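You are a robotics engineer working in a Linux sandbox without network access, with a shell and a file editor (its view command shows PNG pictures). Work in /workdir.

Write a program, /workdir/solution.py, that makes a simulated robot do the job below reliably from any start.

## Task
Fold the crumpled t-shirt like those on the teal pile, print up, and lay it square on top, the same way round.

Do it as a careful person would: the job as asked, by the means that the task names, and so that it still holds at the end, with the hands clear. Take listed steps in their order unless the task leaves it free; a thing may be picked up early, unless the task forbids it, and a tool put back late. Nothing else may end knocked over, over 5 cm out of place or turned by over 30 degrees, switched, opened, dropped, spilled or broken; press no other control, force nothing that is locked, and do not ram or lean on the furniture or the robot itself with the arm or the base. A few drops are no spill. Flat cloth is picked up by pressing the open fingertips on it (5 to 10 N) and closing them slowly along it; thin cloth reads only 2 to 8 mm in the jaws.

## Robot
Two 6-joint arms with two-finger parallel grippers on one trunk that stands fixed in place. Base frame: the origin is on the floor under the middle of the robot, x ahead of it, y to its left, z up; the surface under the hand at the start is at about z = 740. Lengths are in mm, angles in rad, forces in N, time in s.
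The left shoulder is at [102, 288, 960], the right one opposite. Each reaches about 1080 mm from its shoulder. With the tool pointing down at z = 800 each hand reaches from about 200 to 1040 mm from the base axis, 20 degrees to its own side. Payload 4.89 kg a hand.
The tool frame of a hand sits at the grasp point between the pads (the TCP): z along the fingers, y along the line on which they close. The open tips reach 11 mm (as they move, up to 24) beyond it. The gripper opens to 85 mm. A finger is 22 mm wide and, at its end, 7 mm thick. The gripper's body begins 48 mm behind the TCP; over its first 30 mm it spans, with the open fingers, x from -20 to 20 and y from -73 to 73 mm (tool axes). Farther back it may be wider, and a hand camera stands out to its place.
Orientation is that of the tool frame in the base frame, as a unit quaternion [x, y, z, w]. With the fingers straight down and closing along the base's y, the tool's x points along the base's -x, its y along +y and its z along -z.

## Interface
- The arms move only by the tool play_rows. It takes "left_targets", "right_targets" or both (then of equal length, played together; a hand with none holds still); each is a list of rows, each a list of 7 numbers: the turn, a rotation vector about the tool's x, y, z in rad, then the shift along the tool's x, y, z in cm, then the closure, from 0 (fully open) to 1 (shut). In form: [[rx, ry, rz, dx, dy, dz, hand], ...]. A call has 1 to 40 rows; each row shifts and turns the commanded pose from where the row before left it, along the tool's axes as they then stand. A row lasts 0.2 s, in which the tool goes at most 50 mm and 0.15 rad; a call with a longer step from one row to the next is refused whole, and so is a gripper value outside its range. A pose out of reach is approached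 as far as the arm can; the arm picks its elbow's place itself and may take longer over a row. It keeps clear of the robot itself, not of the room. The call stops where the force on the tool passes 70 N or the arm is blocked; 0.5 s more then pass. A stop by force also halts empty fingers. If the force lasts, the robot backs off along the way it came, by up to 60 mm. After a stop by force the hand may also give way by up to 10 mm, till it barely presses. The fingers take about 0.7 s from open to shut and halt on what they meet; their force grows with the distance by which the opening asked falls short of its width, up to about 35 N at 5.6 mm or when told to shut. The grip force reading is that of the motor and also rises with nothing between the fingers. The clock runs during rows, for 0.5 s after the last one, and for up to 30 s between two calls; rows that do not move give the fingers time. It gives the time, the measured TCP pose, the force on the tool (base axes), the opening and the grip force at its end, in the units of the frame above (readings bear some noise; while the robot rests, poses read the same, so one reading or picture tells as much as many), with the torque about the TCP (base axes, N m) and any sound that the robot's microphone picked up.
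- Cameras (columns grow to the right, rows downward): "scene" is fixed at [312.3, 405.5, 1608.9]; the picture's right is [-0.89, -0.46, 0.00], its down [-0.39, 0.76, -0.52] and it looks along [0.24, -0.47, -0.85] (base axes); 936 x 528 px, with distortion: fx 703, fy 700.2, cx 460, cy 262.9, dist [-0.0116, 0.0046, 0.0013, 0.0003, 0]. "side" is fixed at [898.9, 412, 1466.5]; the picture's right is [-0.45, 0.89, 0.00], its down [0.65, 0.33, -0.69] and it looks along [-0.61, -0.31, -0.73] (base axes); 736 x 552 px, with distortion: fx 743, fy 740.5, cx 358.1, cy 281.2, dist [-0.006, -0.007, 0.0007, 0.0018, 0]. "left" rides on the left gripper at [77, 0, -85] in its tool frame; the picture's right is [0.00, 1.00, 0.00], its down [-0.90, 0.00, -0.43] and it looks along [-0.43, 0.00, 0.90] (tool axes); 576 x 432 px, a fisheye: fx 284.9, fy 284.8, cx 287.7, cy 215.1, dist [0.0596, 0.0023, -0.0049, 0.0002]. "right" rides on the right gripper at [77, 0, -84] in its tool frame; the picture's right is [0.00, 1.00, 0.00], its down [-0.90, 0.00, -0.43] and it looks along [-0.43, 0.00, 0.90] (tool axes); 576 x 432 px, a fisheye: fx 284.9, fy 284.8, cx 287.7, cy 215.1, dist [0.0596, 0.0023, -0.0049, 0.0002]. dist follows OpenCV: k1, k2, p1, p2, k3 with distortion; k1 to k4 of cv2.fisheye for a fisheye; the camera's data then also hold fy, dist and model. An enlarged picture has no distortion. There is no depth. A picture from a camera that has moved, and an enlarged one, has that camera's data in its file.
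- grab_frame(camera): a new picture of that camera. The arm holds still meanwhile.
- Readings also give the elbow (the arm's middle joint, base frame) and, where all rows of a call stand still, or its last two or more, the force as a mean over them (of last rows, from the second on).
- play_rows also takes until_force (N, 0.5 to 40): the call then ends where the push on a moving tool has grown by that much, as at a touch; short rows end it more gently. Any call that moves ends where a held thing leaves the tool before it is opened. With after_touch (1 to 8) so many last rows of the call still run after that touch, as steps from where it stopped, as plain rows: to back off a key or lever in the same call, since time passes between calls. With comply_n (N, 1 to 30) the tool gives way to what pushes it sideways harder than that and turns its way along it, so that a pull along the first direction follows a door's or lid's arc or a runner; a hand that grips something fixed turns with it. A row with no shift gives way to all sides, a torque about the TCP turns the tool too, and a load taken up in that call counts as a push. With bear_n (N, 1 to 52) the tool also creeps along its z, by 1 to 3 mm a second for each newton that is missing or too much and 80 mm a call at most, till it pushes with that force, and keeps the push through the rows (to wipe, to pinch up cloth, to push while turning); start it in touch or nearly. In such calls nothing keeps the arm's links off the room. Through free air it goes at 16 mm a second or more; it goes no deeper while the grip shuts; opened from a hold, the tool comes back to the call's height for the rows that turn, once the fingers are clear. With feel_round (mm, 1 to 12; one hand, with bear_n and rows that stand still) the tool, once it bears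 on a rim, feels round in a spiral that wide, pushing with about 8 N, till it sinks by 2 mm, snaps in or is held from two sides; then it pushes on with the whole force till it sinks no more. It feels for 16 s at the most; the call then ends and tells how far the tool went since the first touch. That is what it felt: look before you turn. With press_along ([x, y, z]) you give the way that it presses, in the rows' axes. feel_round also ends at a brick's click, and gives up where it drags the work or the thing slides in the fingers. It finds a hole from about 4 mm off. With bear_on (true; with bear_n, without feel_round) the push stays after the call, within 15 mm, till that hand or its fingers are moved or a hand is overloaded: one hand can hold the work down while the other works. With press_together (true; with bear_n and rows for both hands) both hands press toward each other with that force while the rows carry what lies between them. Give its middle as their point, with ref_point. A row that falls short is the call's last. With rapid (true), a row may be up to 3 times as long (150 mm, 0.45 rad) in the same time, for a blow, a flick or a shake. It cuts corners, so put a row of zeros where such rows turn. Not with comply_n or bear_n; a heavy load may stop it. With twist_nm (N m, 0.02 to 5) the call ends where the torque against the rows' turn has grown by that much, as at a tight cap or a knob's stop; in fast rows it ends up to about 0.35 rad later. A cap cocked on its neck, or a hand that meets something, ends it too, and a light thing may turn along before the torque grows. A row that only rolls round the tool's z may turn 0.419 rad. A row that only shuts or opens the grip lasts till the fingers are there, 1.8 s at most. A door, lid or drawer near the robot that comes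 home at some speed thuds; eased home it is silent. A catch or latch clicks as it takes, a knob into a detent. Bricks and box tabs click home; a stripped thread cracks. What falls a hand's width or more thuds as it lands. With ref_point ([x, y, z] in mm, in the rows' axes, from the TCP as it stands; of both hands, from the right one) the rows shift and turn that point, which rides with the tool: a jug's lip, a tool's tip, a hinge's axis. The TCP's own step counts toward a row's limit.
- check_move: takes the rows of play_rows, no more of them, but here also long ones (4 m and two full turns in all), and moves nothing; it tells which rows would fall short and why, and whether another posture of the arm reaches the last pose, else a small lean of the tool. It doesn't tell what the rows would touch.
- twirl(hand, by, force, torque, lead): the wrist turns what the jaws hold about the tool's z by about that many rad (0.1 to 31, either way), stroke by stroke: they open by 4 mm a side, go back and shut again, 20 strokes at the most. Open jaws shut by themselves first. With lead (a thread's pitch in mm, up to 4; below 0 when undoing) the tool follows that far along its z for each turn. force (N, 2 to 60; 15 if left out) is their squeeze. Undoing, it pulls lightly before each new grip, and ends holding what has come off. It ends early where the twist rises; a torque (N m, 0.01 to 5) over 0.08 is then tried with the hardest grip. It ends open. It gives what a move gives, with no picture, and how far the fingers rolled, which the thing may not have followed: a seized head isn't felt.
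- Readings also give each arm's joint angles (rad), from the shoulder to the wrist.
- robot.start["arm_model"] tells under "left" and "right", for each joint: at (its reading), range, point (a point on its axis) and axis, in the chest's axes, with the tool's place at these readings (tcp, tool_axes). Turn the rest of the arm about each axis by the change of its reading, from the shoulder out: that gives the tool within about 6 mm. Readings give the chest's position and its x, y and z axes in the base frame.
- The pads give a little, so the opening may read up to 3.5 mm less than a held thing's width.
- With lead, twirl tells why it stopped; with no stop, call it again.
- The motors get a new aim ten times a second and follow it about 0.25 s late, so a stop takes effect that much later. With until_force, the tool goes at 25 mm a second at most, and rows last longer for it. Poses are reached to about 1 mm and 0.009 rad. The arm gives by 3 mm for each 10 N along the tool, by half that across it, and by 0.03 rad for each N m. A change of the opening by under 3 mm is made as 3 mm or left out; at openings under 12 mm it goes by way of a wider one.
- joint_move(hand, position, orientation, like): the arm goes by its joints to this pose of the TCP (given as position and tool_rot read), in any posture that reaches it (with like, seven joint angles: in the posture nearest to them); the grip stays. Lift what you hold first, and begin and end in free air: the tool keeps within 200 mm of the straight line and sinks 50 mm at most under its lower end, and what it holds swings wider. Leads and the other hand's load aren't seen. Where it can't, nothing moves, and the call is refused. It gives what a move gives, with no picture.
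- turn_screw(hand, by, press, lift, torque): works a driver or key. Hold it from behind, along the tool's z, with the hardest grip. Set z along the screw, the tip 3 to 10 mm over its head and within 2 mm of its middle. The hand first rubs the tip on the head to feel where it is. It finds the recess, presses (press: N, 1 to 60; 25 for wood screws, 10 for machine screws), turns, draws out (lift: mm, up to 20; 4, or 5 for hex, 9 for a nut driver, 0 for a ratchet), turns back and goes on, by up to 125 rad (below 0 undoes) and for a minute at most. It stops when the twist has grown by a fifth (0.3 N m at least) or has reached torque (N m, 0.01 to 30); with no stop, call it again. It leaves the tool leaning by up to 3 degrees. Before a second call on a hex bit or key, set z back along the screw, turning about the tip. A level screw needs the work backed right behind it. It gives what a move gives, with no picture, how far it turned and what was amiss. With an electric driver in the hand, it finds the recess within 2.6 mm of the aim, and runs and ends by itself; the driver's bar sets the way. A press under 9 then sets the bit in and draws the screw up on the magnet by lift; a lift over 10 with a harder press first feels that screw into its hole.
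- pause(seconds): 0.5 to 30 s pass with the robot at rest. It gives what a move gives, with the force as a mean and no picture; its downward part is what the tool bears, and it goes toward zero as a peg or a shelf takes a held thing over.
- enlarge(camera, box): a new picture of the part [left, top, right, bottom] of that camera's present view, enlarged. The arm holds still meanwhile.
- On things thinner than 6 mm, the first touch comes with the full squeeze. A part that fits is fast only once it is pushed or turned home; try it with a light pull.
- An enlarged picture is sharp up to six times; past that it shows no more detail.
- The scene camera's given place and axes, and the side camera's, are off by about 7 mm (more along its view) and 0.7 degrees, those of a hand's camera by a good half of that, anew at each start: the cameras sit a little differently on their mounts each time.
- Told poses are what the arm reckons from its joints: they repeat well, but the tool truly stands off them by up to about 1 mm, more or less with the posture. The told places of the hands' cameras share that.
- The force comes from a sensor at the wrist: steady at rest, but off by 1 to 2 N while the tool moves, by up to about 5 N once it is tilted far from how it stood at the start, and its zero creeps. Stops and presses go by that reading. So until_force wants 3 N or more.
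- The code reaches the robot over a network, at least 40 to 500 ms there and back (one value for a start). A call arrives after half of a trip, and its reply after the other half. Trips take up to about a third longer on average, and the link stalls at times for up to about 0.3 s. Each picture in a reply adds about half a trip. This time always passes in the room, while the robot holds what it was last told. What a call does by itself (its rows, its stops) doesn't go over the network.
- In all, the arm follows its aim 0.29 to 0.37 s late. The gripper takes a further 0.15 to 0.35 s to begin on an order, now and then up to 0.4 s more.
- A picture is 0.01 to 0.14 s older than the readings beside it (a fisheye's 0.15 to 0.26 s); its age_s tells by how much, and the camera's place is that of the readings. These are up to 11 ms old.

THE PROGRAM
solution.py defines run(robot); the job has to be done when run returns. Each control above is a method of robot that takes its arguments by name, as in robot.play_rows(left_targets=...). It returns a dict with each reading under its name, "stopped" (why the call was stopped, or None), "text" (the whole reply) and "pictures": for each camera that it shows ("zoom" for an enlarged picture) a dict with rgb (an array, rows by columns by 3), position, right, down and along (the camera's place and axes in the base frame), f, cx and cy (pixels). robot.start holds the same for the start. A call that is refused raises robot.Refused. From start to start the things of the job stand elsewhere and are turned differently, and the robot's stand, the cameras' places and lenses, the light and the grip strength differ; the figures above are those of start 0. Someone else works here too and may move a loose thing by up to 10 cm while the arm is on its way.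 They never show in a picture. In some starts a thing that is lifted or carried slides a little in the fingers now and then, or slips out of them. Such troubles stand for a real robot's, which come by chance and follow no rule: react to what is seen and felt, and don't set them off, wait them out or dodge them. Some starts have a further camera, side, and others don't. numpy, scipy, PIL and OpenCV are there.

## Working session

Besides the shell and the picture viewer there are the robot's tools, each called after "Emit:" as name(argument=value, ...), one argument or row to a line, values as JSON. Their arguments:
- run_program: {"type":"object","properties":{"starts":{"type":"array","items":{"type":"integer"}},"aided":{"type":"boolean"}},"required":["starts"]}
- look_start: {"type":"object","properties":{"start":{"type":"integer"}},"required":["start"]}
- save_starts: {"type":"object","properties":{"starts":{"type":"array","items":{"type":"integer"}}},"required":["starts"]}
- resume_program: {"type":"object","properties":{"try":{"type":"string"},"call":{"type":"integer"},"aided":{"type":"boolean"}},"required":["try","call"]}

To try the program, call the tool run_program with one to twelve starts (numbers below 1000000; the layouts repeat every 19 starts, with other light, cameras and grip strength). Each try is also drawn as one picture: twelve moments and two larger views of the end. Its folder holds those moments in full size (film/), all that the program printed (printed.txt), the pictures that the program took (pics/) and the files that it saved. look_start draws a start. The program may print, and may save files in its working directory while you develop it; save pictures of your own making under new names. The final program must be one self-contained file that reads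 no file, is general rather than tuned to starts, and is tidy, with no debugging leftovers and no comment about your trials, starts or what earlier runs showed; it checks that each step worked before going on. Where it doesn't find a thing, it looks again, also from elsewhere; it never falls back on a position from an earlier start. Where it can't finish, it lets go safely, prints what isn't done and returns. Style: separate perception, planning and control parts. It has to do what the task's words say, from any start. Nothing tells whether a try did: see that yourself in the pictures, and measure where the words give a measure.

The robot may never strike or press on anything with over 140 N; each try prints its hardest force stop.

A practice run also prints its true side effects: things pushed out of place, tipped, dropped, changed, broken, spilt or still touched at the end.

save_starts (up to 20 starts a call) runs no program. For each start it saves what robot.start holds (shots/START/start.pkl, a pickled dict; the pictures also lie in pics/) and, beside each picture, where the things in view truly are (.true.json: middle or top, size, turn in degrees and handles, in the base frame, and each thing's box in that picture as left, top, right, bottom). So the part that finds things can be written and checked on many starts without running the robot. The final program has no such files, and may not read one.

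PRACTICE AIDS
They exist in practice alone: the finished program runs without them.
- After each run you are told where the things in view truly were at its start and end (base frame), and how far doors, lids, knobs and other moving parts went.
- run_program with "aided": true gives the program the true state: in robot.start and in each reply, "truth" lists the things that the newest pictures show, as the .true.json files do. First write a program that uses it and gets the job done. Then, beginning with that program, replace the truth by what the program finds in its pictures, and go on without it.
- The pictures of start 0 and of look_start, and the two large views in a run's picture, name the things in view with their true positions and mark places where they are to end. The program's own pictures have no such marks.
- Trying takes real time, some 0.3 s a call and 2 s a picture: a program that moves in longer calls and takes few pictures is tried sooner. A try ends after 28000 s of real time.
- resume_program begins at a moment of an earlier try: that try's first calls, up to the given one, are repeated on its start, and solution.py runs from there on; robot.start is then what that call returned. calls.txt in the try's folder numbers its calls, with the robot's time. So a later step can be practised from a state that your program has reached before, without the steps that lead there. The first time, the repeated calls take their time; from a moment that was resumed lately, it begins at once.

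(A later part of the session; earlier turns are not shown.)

```bash
cd /workdir; cat src/c_arms.py; cat src/e_control.py
```

```text
# --------------------------------------------------------------------------
# Planning: arm paths
# --------------------------------------------------------------------------

Pose = namedtuple("Pose", "point axes gap", defaults=(None, None, None))


class Arm:
    """Closed-form model of one arm: its joint angles and a chain of spheres round its links."""

    HAND_SPHERES = np.array([[0, 52, -55, 20], [0, -52, -55, 20], [80, 0, -100, 20],
                             [0, 0, -110, 45], [0, 0, -175, 45], [0, 0, -242, 55]], float)
    RADII = np.r_[[65] * 4, [58] * 2, [45] * 4, [55] * 2, HAND_SPHERES[:, 3]]

    def __init__(self, start, hand):
        model = start["arm_model"][hand]
        real = norm(np.array(model["axis"])) > 0.5
        points, axes = np.array(model["point"])[real], np.array(model["axis"])[real]
        links = norm(np.cross(np.diff(points, axis=0), axes[1]))
        self.side = SIDE[hand]
        self.limits = np.array(model["range"])[real]
        self.base = np.array(start["chest position"]) + points[0] @ np.array(start["chest axes"])
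        self.upper, self.fore = links[1], links[2]
        self.offset = abs((points[4] - points[0]) @ axes[1])
        self.wrist = abs((points[5] - points[4]) @ axes[4])
        self.hand = (model["tcp"] - points[4]) @ model["tool_axes"][2]

    def _wrist(self, point, axes):
        """The arm's plane (outward, sideways), the wrist's offset and the forearm's end."""
        fingers = axes[..., 2]
        centre = point - self.hand * fingers - self.base
        radius = np.maximum(norm(centre[..., :2]), self.offset + 1)
        pan = np.arctan2(centre[..., 1], centre[..., 0]) + self.side * np.arcsin(self.offset / radius)
        outward = np.stack([np.cos(pan), np.sin(pan), 0 * pan], -1)
        sideways = np.cross(UP, outward)
        link = unit(np.cross(fingers, sideways))
        end = centre - self.wrist * link + self.side * self.offset * sideways
        return pan, outward, sideways, link, end

    def solve(self, point, axes):
        """Joint angles, sphere centres and whether the pose is reached, for any number of poses."""
        pan, outward, sideways, link, end = self._wrist(point, axes)
        span = norm(end)
        elbow = np.arccos(np.clip((span ** 2 - self.upper ** 2 - self.fore ** 2)
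                                  / (2 * self.upper * self.fore), -1, 1))
        lift = (np.arctan2(dot(end, outward), end[..., 2])
                - np.arctan2(self.fore * np.sin(elbow), self.upper + self.fore * np.cos(elbow)))
        bend = lift + elbow - np.arctan2(-link[..., 2], dot(link, outward))
        swing = np.arccos(np.clip(-self.side * dot(axes[..., 2], sideways), -1, 1))
        roll = -self.side * np.arctan2(dot(np.cross(-link, axes[..., 0]), axes[..., 2]),
                                       dot(-link, axes[..., 0]))
        joints = np.stack([-self.side * pan, lift, elbow, bend, swing, roll], -1)
        reached = (np.all((joints > self.limits[:, 0] + 0.04) & (joints < self.limits[:, 1] - 0.04), -1)
                   & (span < self.upper + self.fore - 6) & (np.sin(swing) > 0.25))
        upper = self.upper * (np.sin(lift)[..., None] * outward + np.cos(lift)[..., None] * UP)
        inward = -self.side * self.offset * sideways
        chain = ([inward + upper * t for t in (0.1, 0.4, 0.7, 1)] + [upper + inward / 2]
                 + [upper + (end - upper) * t for t in (0, 0.2, 0.4, 0.6, 0.8, 1)] + [end + inward])
        hand = point[..., None, :] + self.HAND_SPHERES[:, :3] @ np.swapaxes(axes, -1, -2)
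        return joints, np.concatenate([self.base + np.stack(chain, -2), hand], -2), reached

    def lean(self, points, axes):
        """The orientations, leant outward just as far as reaching the points needs."""
        angles = np.linspace(0, 1.7, 35)
        hinge = unit(np.cross(points - self.base, UP))
        leant = rotation(hinge[:, None] * angles[:, None]) @ axes[:, None]
        spans = np.minimum.accumulate(norm(self._wrist(points[:, None], leant)[-1]), axis=1)
        limit = self.upper + self.fore - 20
        needed = [np.interp(-limit, -row[:row.argmin() + 1], angles[:row.argmin() + 1]) for row in spans]
        return rotation(hinge * np.array(needed)[:, None]) @ axes


class Paths:
    """Turns legs (hand -> Pose, None keeping a part) into short steps that are checked in the room."""

    def __init__(self, start):
        self.arms = {hand: Arm(start, hand) for hand in HANDS}
        self.room = None

    def clearance(self, spheres):
        """The least distance of an arm from the table, the pile and the walls."""
        room, (x, y, z) = self.room, np.moveaxis(spheres, -1, 0)
        if room is None:
            return np.full(x.shape[:-1], np.inf)
        from_pile = np.maximum(room.pile.distance(spheres[..., :2]), z - room.pile_top)
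        gaps = np.minimum.reduce([z - room.height, room.back - x, y - room.right, from_pile])
        return (gaps - Arm.RADII).min(-1)

    def feasible(self, hand, point, axes):
        joints, spheres, reached = self.arms[hand].solve(point, axes)
        return joints, reached & (self.clearance(spheres) > 8)

    def route(self, now, legs, step):
        """Rows for both hands from their poses `now` through the legs, at most `step` mm each."""
        dense = {hand: [[part] for part in now[hand]] for hand in HANDS}
        for leg in legs:
            moves = {}
            for hand in HANDS:
                first = Pose(*(parts[-1] for parts in dense[hand]))
                last = Pose(*(a if b is None else b for a, b in zip(first, leg.get(hand, Pose()))))
                moves[hand] = first, last, turn_between(first.axes, last.axes)
            count = int(max(max(norm(b.point - a.point) / 15, norm(turn) / 0.05)
                            for a, b, turn in moves.values())) + 1
            share = np.arange(1, count + 1)[:, None] / count
            for hand, (first, last, turn) in moves.items():
                dense[hand][0].extend(first.point + (last.point - first.point) * share)
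                dense[hand][1].extend(first.axes @ rotation(turn * share))
                dense[hand][2].extend([last.gap] * count)
        tracks = {}
        for hand, parts in dense.items():
            points, axes, gaps = map(np.array, parts)
            if np.ptp(points, axis=0).any():
                axes[1:] = self.arms[hand].lean(points[1:], axes[1:])
            tracks[hand] = Pose(points, axes, gaps)
        self.check(tracks)
        return self.thin(tracks, step)

    def check(self, tracks):
        """A path may leave a tight spot, but it may not enter one."""
        spheres = {}
        for hand, track in tracks.items():
            joints, spheres[hand], reached = self.arms[hand].solve(track.point, track.axes)
            if (~reached[1:] & reached[:-1]).any() or abs(np.diff(joints, axis=0)).max() > 1:
                raise Trouble(f"the {hand} hand cannot reach that far")
            clear = self.clearance(spheres[hand])
            if clear.min() < min(5, clear[0] - 3):
                raise Trouble(f"the {hand} arm would touch the room")
        apart = norm(spheres["left"][:, :, None] - spheres["right"][:, None]) - Arm.RADII[:, None] - Arm.RADII
        if apart.min() < min(30, apart[0].min() - 3):
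            raise Trouble("the arms would meet")

    @staticmethod
    def thin(tracks, step):
        turns = {hand: turn_between(t.axes[:-1], t.axes[1:]) for hand, t in tracks.items()}
        cost = np.max([np.maximum(norm(np.diff(t.point, axis=0)) / step, norm(turns[hand]) / (0.0029 * step))
                       for hand, t in tracks.items()], axis=0)
        total = np.r_[0, np.cumsum(cost + 1e-6)]
        marks = np.interp(np.linspace(0, total[-1], math.ceil(total[-1]) + 1), total, np.arange(len(total)))
        index = np.minimum(marks.astype(int), len(cost) - 1)
        share = (marks - index)[:, None]
        return {hand: Pose(t.point[index] * (1 - share) + t.point[index + 1] * share,
                           t.axes[index] @ rotation(turns[hand][index] * share), t.gap[index + 1])
                for hand, t in tracks.items()}


# --------------------------------------------------------------------------
# Control
# --------------------------------------------------------------------------

def fingertip(gap):
    """How far the fingertips stand beyond the TCP at this opening."""
    return 11 + 13 * (1 - (gap / FULL_GAP) ** 2.4)


class Hands:
    """Plays checked paths on the robot and makes sure that they were followed."""

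    def __init__(self, robot, paths):
        self.robot, self.paths, self.state = robot, paths, robot.start
        self.gaps = {hand: FULL_GAP for hand in HANDS}

    def poses(self):
        return {hand: Pose(vec(self.state[hand + "_position"]),
                           Rotation.from_quat(self.state[hand + "_tool_rot"]).as_matrix(), self.gaps[hand])
                for hand in HANDS}

    def call(self, rows, **options):
        try:
            self.state = self.robot.play_rows(**{hand + "_targets": r for hand, r in rows.items()}, **options)
        except self.robot.Refused as refusal:
            raise Trouble(f"a move was refused: {refusal}")
        for hand, r in rows.items():
            self.gaps[hand] = FULL_GAP * (1 - r[-1][6])

    def move(self, legs, step=46):
        tracks = self.paths.route(self.poses(), legs, step)
        rows = {}
        for hand in {hand for leg in legs for hand in leg}:
            points, axes, gaps = tracks[hand]
            shifts = (np.diff(points, axis=0)[:, None] @ axes[:-1])[:, 0] / 10
            rows[hand] = np.c_[turn_between(axes[:-1], axes[1:]), shifts, 1 - gaps[1:] / FULL_GAP].tolist()
        for first in range(0, len(tracks["left"].point) - 1, 40):
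            self.call({hand: r[first:first + 40] for hand, r in rows.items()},
                      **({"rapid": True} if step > 48 else {}))
            if self.state["stopped"]:
                raise Trouble(f"a move was stopped: {self.state['stopped']}")
        for hand, pose in self.poses().items():
            if norm(pose.point - tracks[hand].point[-1]) > 20:
                raise Trouble(f"the {hand} hand fell short")

    def set_gaps(self, hands, gaps, **options):
        self.call({hand: [[0.0] * 6 + [1 - gap / FULL_GAP] for gap in gaps] for hand in hands}, **options)
```

```bash
cd /workdir; cat ex.py; cat e1.py; cat t5.py
```

```text
# experiment helpers on top of the program's parts
import time, os, re, sys, itertools, pickle
for f in ('a_geometry','c_arms','e_control'): exec(compile(open(f'/workdir/src/{f}.py').read(),f,'exec'))
from devlib import project, start as dev_start
from xp import teal, tips, inset, PILES as _P
PILES=dict(_P); PILES.update({3:(452,-324),4:(652,-524),15:(452,-574)})
TZ=740.
class Box:
    def __init__(s,c): s.c=vec(c)
    def distance(s,p): return (abs(p-s.c)-[195,150]).max(-1)
class Room:
    def __init__(s,p):
        s.pile=Box(p); s.pile_top=779; s.height=TZ; s.front=p[0]-255; s.back=s.front+800; s.right=p[1]-268; s.left=s.right+1456
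class Ex(Hands):
    def __init__(s,robot):
        s.no=int(re.search(r'start(\d+)',os.getcwd()).group(1)); st=robot.start
        super().__init__(robot,Paths(st if 'arm_model' in st else dev_start(0))); s.room=s.paths.room=Room(PILES[s.no%19])
        s.f=open('log.txt','a',buffering=1); s.t0=time.time(); s.n=0; s.tag=''; s.truth=None; s.note(st)
        for h in HANDS: s.gaps[h]=85. if st[h+'_finger_gap']>80 else 0. if st[h+'_finger_gap']<16 else st[h+'_finger_gap']
    def say(s,*a): print(*a,file=s.f)
    def note(s,st):
        for t in st.get('truth') or []:
            if t['name']=='teal t-shirt': s.truth=t; return True
    def call(s,rows,**o):
        super().call(rows,**o); s.n+=1; st=s.state
        s.say(f"#{s.n} {s.tag} n{len(next(iter(rows.values())))} real {time.time()-s.t0:.0f} clk {st['clock']} {st['stopped'] or ''}",*[f"{h[0]}{np.round(st[h+'_position']).astype(int).tolist()} F{st[h+'_contact_force']} gap {st[h+'_finger_gap']} gf {st[h+'_grip_force']}" for h in rows])
        extra=[l for l in st['text'].split('\n') if l and not re.match(r'(clock|left_|right_|chest|left joints|right joints)',l)]
        if extra: s.say('    ',extra)
    def pic(s,cam,box=None,name=None):
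        r=s.robot.grab_frame(camera=cam) if box is None else s.robot.enlarge(camera=cam,box=[int(b) for b in box]); s.n+=1
        p=r['pictures'][cam if box is None else 'zoom']; seen=s.note(r); t=s.truth
        s.say(f'#{s.n} pic',cam,box or '',*(('open',t['lies_open'],'own',np.round(t['own_corners']).astype(int).tolist(),'neck',t['neck'],'top',t.get('top_z')) if seen else ()))
        pickle.dump((p,t if seen else None),open(f'p{s.n:03d}_{name or s.tag}.pkl','wb')); return p
    def own(s): return np.array(s.truth['own_corners'],float)
    def zoom(s,cam,p,pts,m=15):
        u,v=project(p,np.c_[pts[:,:2],np.full(len(pts),TZ)]); b=[max(u.min()-m,0),max(v.min()-m,0),min(u.max()+m,575),min(v.max()+m,431)]
        return s.pic(cam,[int(x) for x in b])
    def first(s,options,step):
        err=None
        for legs in options:
            try: s.paths.route(s.poses(),legs,step)
            except Trouble as e: err=err or e; continue
            s.move(legs,step); return legs
        raise err
    def look_pose(s,cam,tilt=.2,gap=85.):
        R=tool_axes(0,tilt); return Pose(vec(cam)-R@[77,0,-85],R,gap)
    def look(s,yc,x=None):
        s.tag='look'; x=x or max(s.room.front+130,380); yc=np.clip(yc,-250,300)
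        s.first([[{h:s.look_pose((x,yc+SIDE[h]*d,1450)) for h in HANDS}] for d in (230,300)],140)
        pics={h:s.pic(h) for h in HANDS}; return pics,s.points(pics.values())
    def points(s,pics,z=TZ+4):
        r=s.room; X,Y=np.meshgrid(np.arange(r.front-30,r.back,3.),np.arange(r.right,r.left,3.),indexing='ij'); m=r.pile.distance(np.stack([X,Y],-1))>40; any_=m&False
        for p in pics:
            u,v=project(p,np.stack([X,Y,X*0+z],-1)); t,pr=teal(p['rgb']); t=ndi.binary_fill_holes(t|pr); g=p['rgb'].mean(2); table=(g>.6*np.percentile(g,90))&~t
            f=lambda a:cv2.remap(a.astype('u1'),u.astype('f4'),v.astype('f4'),cv2.INTER_NEAREST)>0
            any_|=f(t); m&=~f(table)
        m=ndi.binary_opening(ndi.binary_fill_holes(ndi.binary_closing(m&any_,iterations=2)),iterations=2); lab,n=ndi.label(m); m=lab==1+np.argmax(ndi.sum(m,lab,range(1,n+1)))
        return np.c_[X[m],Y[m]]
    def grasps(s,h,xy,u,z=TZ,w=1.):
        D,F,T=[a.ravel() for a in np.meshgrid([0,.3,-.3,.6,-.6,.9,-.9,1.2,-1.2,1.57],[1,-1],np.arange(-5,6)*.15)]; yaw=wrap(heading(u)+F*math.pi/2+D)
        R=rotation(yaw[:,None]*UP)@rotation(T[:,None]*[0,-1,0])@np.diag([-1.,1,-1]); p=np.tile(vec(xy,z+20),(len(T),1))
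        q,ok=s.paths.feasible(h,p,R); ok&=s.paths.feasible(h,p+80*UP,R)[1]&(norm(s.paths.arms[h]._wrist(p,R)[-1])<795)
        cost=w*abs(D)+1.5*abs(T)+.2*abs(q[:,5]); return cost[ok],R[ok],s.paths.arms[h].solve(p,R)[1][ok]
    def pinch(s,spots,gap=40,force=7,z=TZ,gaps=None,under=3):
        """spots: hand -> (xy, closing direction)"""
        s.tag='over'; hs=list(spots); now=s.poses(); G=[s.grasps(h,*spots[h],z) for h in hs]
        if not all(len(g[0]) for g in G): raise Trouble('no grasp')
        if len(hs)==2:
            ap=(norm(G[0][2][:,None,4:,None]-G[1][2][None,:,None,4:])-Arm.RADII[4:,None]-Arm.RADII[4:]).min((2,3)); C=G[0][0][:,None]+G[1][0]+np.clip(90-ap,0,None)*.02+100*(ap<35)
            combos=[np.unravel_index(i,C.shape) for i in np.argsort(C,None)[:30] if C.flat[i]<100]
            if not combos: raise Trouble('the arms would meet at the grasp')
        else: combos=[(i,) for i in np.argsort(G[0][0])[:20]]
        def legs(c):
            R={h:g[1][i] for h,g,i in zip(hs,G,c)}; zz={h:z+fingertip(gap)*abs(R[h][2,2])+11*abs(R[h][2,0]) for h in hs}
            return [{h:Pose(vec(spots[h][0],max(zz[h]+30,min(z+d,now[h].point[2])) if d else zz[h]+30),R[h],gap) for h in hs} for d in (200,0)]
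        def ways(c):
            up,low=legs(c); yield [up,low]
            if len(hs)==2:
                for d in ((0,200),(200,0),(200,200),(0,350),(350,0)):
                    via={h:Pose(low[h].point+[0,SIDE[h]*k,100],*low[h][1:]) for h,k in zip(HANDS,d)}
                    yield [via,{h:Pose(low[h].point+50*UP) for h in hs},low]
        L=s.first((w for c in combos for w in ways(c)),140)
        s.tag='down'; s.move([{h:Pose(L[-1][h].point-(30-under)*UP) for h in hs}],20)
        s.tag='pinch'; s.set_gaps(hs,gaps or (gap,gap/2,0),**({'bear_n':force} if force else {}))
        return [s.state[h+'_finger_gap'] for h in hs]
    def yaw(s,h): return heading(s.poses()[h].axes[:,1])-math.pi/2
    def release(s,hs,gap=45,**o):
        s.tag='open'; s.set_gaps(hs,(gap,),**o); now=s.poses(); s.tag='off'; s.move([{h:Pose(now[h].point+90*UP) for h in hs}],46)
    def pair(s,c,w,z,yaws,ang=math.pi/2):
        return {h:Pose(vec(vec(c)+SIDE[h]*w/2*direction(ang),z),tool_axes(yaws[h])) for h in HANDS}
import sys; sys.path.insert(0,'/workdir')
from ex import *
def corner(b,pts,k,d=18):
    o=b.own()[k][:2]; near=pts[norm(pts-o)<60]; u=unit(near.mean(0)-o); return o+u*d,u
def lift(b,depth,away,w=None):
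    r=b.room; now=b.poses(); d=now['left'].point-now['right'].point; w=w or norm(d[:2]); turn=wrap(math.pi/2-heading(d))
    yaws={h:np.clip(wrap(b.yaw(h)+turn),-2.2,2.2) for h in HANDS}; yc=max(r.pile.c[1]+590,-100)
    x0=np.clip(r.front+(90 if away else depth),400,780); b.tag='lift'; top=TZ+depth+70
    mid=(now['left'].point+now['right'].point)[:2]/2; mid=[np.clip(mid[0],450,650),mid[1]]
    b.first(([{h:Pose(now[h].point+60*UP) for h in HANDS},b.pair(mid,w-40,TZ+m,{h:y*f for h,y in yaws.items()}),b.pair((x,yc+dy),w,top,{h:y*f for h,y in yaws.items()})] for m in (300,100) for f in (1,.5,0) for x in (x0,x0-80,x0-160,x0+60) for dy in (0,-60)),120)
def stretch(b,most=260,force=3,back=0):
    b.tag='stretch'; now=b.poses(); n=int(most/2/20)
    b.call({h:[[0.,0,0,*(now[h].axes.T@[0,SIDE[h]*2.,0]).tolist(),1]]*n for h in HANDS},until_force=force)
    b.set_gaps(HANDS,(0,0)); now=b.poses(); b.say('span',norm(now['left'].point-now['right'].point),[b.state.get(h+'_mean force') for h in HANDS])
    return norm(now['left'].point-now['right'].point)-back
def lay(b,w,x1,step=70,ang=0):
    b.tag='lay'; now=b.poses(); Y={h:wrap(b.yaw(h)) for h in HANDS}; c=(now['left'].point+now['right'].point)/2; top=c[2]; c=c[:2]
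    b.first([[b.pair(c,w,top-90,{h:y*f for h,y in Y.items()}),b.pair((x,c[1]),w,TZ+75,{h:y*f for h,y in Y.items()}),b.pair((x+np.sign(x-c[0])*30,c[1]),w,TZ+38,{h:y*f for h,y in Y.items()})] for x in (x1,(x1*7+c[0])/8,(x1*3+c[0])/4) for f in (1,0)],step)
    ends={h:p.point for h,p in b.poses().items()}
    b.release(HANDS); pics,pts=b.look(c[1]); b.zoom('left',pics['left'],pts); return pts,ends
def both(b,A,B,**k):
    if A[0][1]<B[0][1]: A,B=B,A
    try: return b.pinch({'left':A,'right':B},**k)
    except Trouble as e: b.say('swap',e); return b.pinch({'left':B,'right':A},**k)
def side(s): return s[0],across(s[1])
def run(robot):
    b=Ex(robot); r=b.room; py=r.pile.c[1]; V={1:'side',9:'side',12:'sleeves'}.get(b.no%19,'side')
    pics,pts=b.look(py+500)
    o=b.own()[0][:2]; t=min((t for t,_ in tips(pts)),key=lambda t:norm(t-o)); xy,u=inset(pts,t,18); b.say('tip',t,o)
    if b.pinch({'left':(xy,u)},45,under=8)[0]<1: return
    x=max(r.front+300,520); y0=py+270; b.tag='lift'; now=b.poses()
    b.first([[{'left':Pose(now['left'].point+100*UP),'right':Pose(vec(400,min(py-50,-500) if py>-550 else -550,1300))},{'left':Pose(vec(x,max(y0,-200)+dy,1600),tool_axes(-.3))}] for dy in (0,80,160,240)],130)
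    b.tag='lay'; y0=b.poses()['left'].point[1]; y1=min(y0+800,r.left-100)
    b.move([{'left':Pose(vec(x,y0,1450))},{'left':Pose(vec(x,y1-80,TZ+80),tool_axes(0)),'right':Pose(vec(400,max(py+100,-450),1300))},{'left':Pose(vec(x,y1,TZ+38))}],90)
    b.release(['left']); pics,pts=b.look(py+650); b.zoom('left',pics['left'],pts)
    head=inset(pts,pts[pts[:,1].argmax()],22); tail=inset(pts,pts[pts[:,1].argmin()],22)
    both(b,head,tail,gaps=(40,0),under=6); lift(b,540,True); w=stretch(b,back=25); b.pic('scene'); pts,ends=lay(b,w,r.front+560)
    o=b.own(); H=int(norm(o[1]-ends['left'])<norm(o[0]-ends['left'])); S2=2+int(norm(o[3]-ends['right'])<norm(o[2]-ends['right'])); S1=5-S2
    if V=='side':
        f=side if b.no%19==9 else (lambda s:s)
        both(b,f(corner(b,pts,S1)),f(corner(b,pts,H)),force=0,under=-1.,gaps=(20,0))
        lift(b,700,True); w=stretch(b,200,back=60); b.pic('scene'); lay(b,w,r.front+720)
    else:
        both(b,corner(b,pts,S1),corner(b,pts,S2),gaps=(0,),under=4)
        lift(b,650,True); w=stretch(b,260,back=30); b.pic('scene'); pts,_=lay(b,w,r.front+680)
        both(b,side(corner(b,pts,0)),side(corner(b,pts,1)),gaps=(0,),under=4)
        lift(b,720,False); w=stretch(b,160,back=15); b.pic('scene'); pts,_=lay(b,w,max(r.front+70,310))
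import pickle,glob,time,sys
for f in ('a_geometry','b_perception','c_arms'): exec(compile(open(f'/workdir/src/{f}.py').read(),f,'exec'))
from devlib import load_pic, sheet, ortho
from ex import PILES
def prep(p): p['classes']=classify(p['rgb']); p['free']=free_sight(p,[]); return p
for d in sorted(glob.glob('runs/004_start*')):
    no=int(d.split('start')[1]); t=time.time(); pl=Plan([prep(load_pic(d+'/pics/003_right.png')),prep(load_pic(d+'/pics/002_left.png'))],(150,-1300),(1400,1100),740); ps=pl.patches()
    pile=ps[0]; band=sorted((pile.centre[1],ps[1].centre[1])); px,py=PILES[no]
    f=pl.edge(0,pile.centre[0],-1,band); b=pl.edge(0,pile.centre[0],1,band); r=pl.edge(1,pile.centre[1],-1,(f+20,b-100)); l=pl.edge(1,pile.centre[1],1,(f+20,b-100))
    print(no,[int(p.area) for p in ps],f-px,b-px,r-py,l and l-py,(pile.centre-(px,py)).round(),[None if s is None else (s-(px,py)).round() for s in pl.squares(pile)],round(time.time()-t,2))
ims=[]
for f in sorted(glob.glob('runs/005_start*/p0[245][046]_look.pkl')):
    n=int(f[-12:-9]); pics=[prep(pickle.load(open(f.replace(f'p{n:03d}',f'p{k:03d}'),'rb'))[0]) for k in (n,n+1)] if n in (26,40,54) else None
    if not pics: continue
    no=int(f.split('start')[1].split('/')[0]); px,py=PILES[no]; t=time.time()
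    pl=Plan(pics,(px-280,py+190),(px+560,py+1190)); p=pl.patches()[0]; sq=pl.squares(p); m=Match(p,sq); t=time.time()-t
    im=np.ascontiguousarray(ortho(pics[0],744,(px-280,px+560),(py+190,py+1190),2,False)); uv=lambda q:tuple(int(x) for x in ((py+1190-q[1])/2,(px+560-q[0])/2))
    for q in p.outline: cv2.circle(im,uv(q),1,(255,0,0),-1)
    for q,ok in zip(m.frame.point(SHIRT.outline),m.fits): cv2.circle(im,uv(q),1,(0,255,0) if ok else (0,0,255),-1)
    for q,u,s in p.tips(): cv2.putText(im,f'{s:.2f}',uv(q),0,.4,(255,0,255),1)
    cv2.putText(im,f'{f[5:-9]} q{m.quality:.0f} up{m.print_up} t{t:.2f} all{pl.shows_all(p)}',(5,410),0,.5,(0,0,0),1); ims.append(im)
cv2.imwrite('v/a.png',sheet(ims,4))
```

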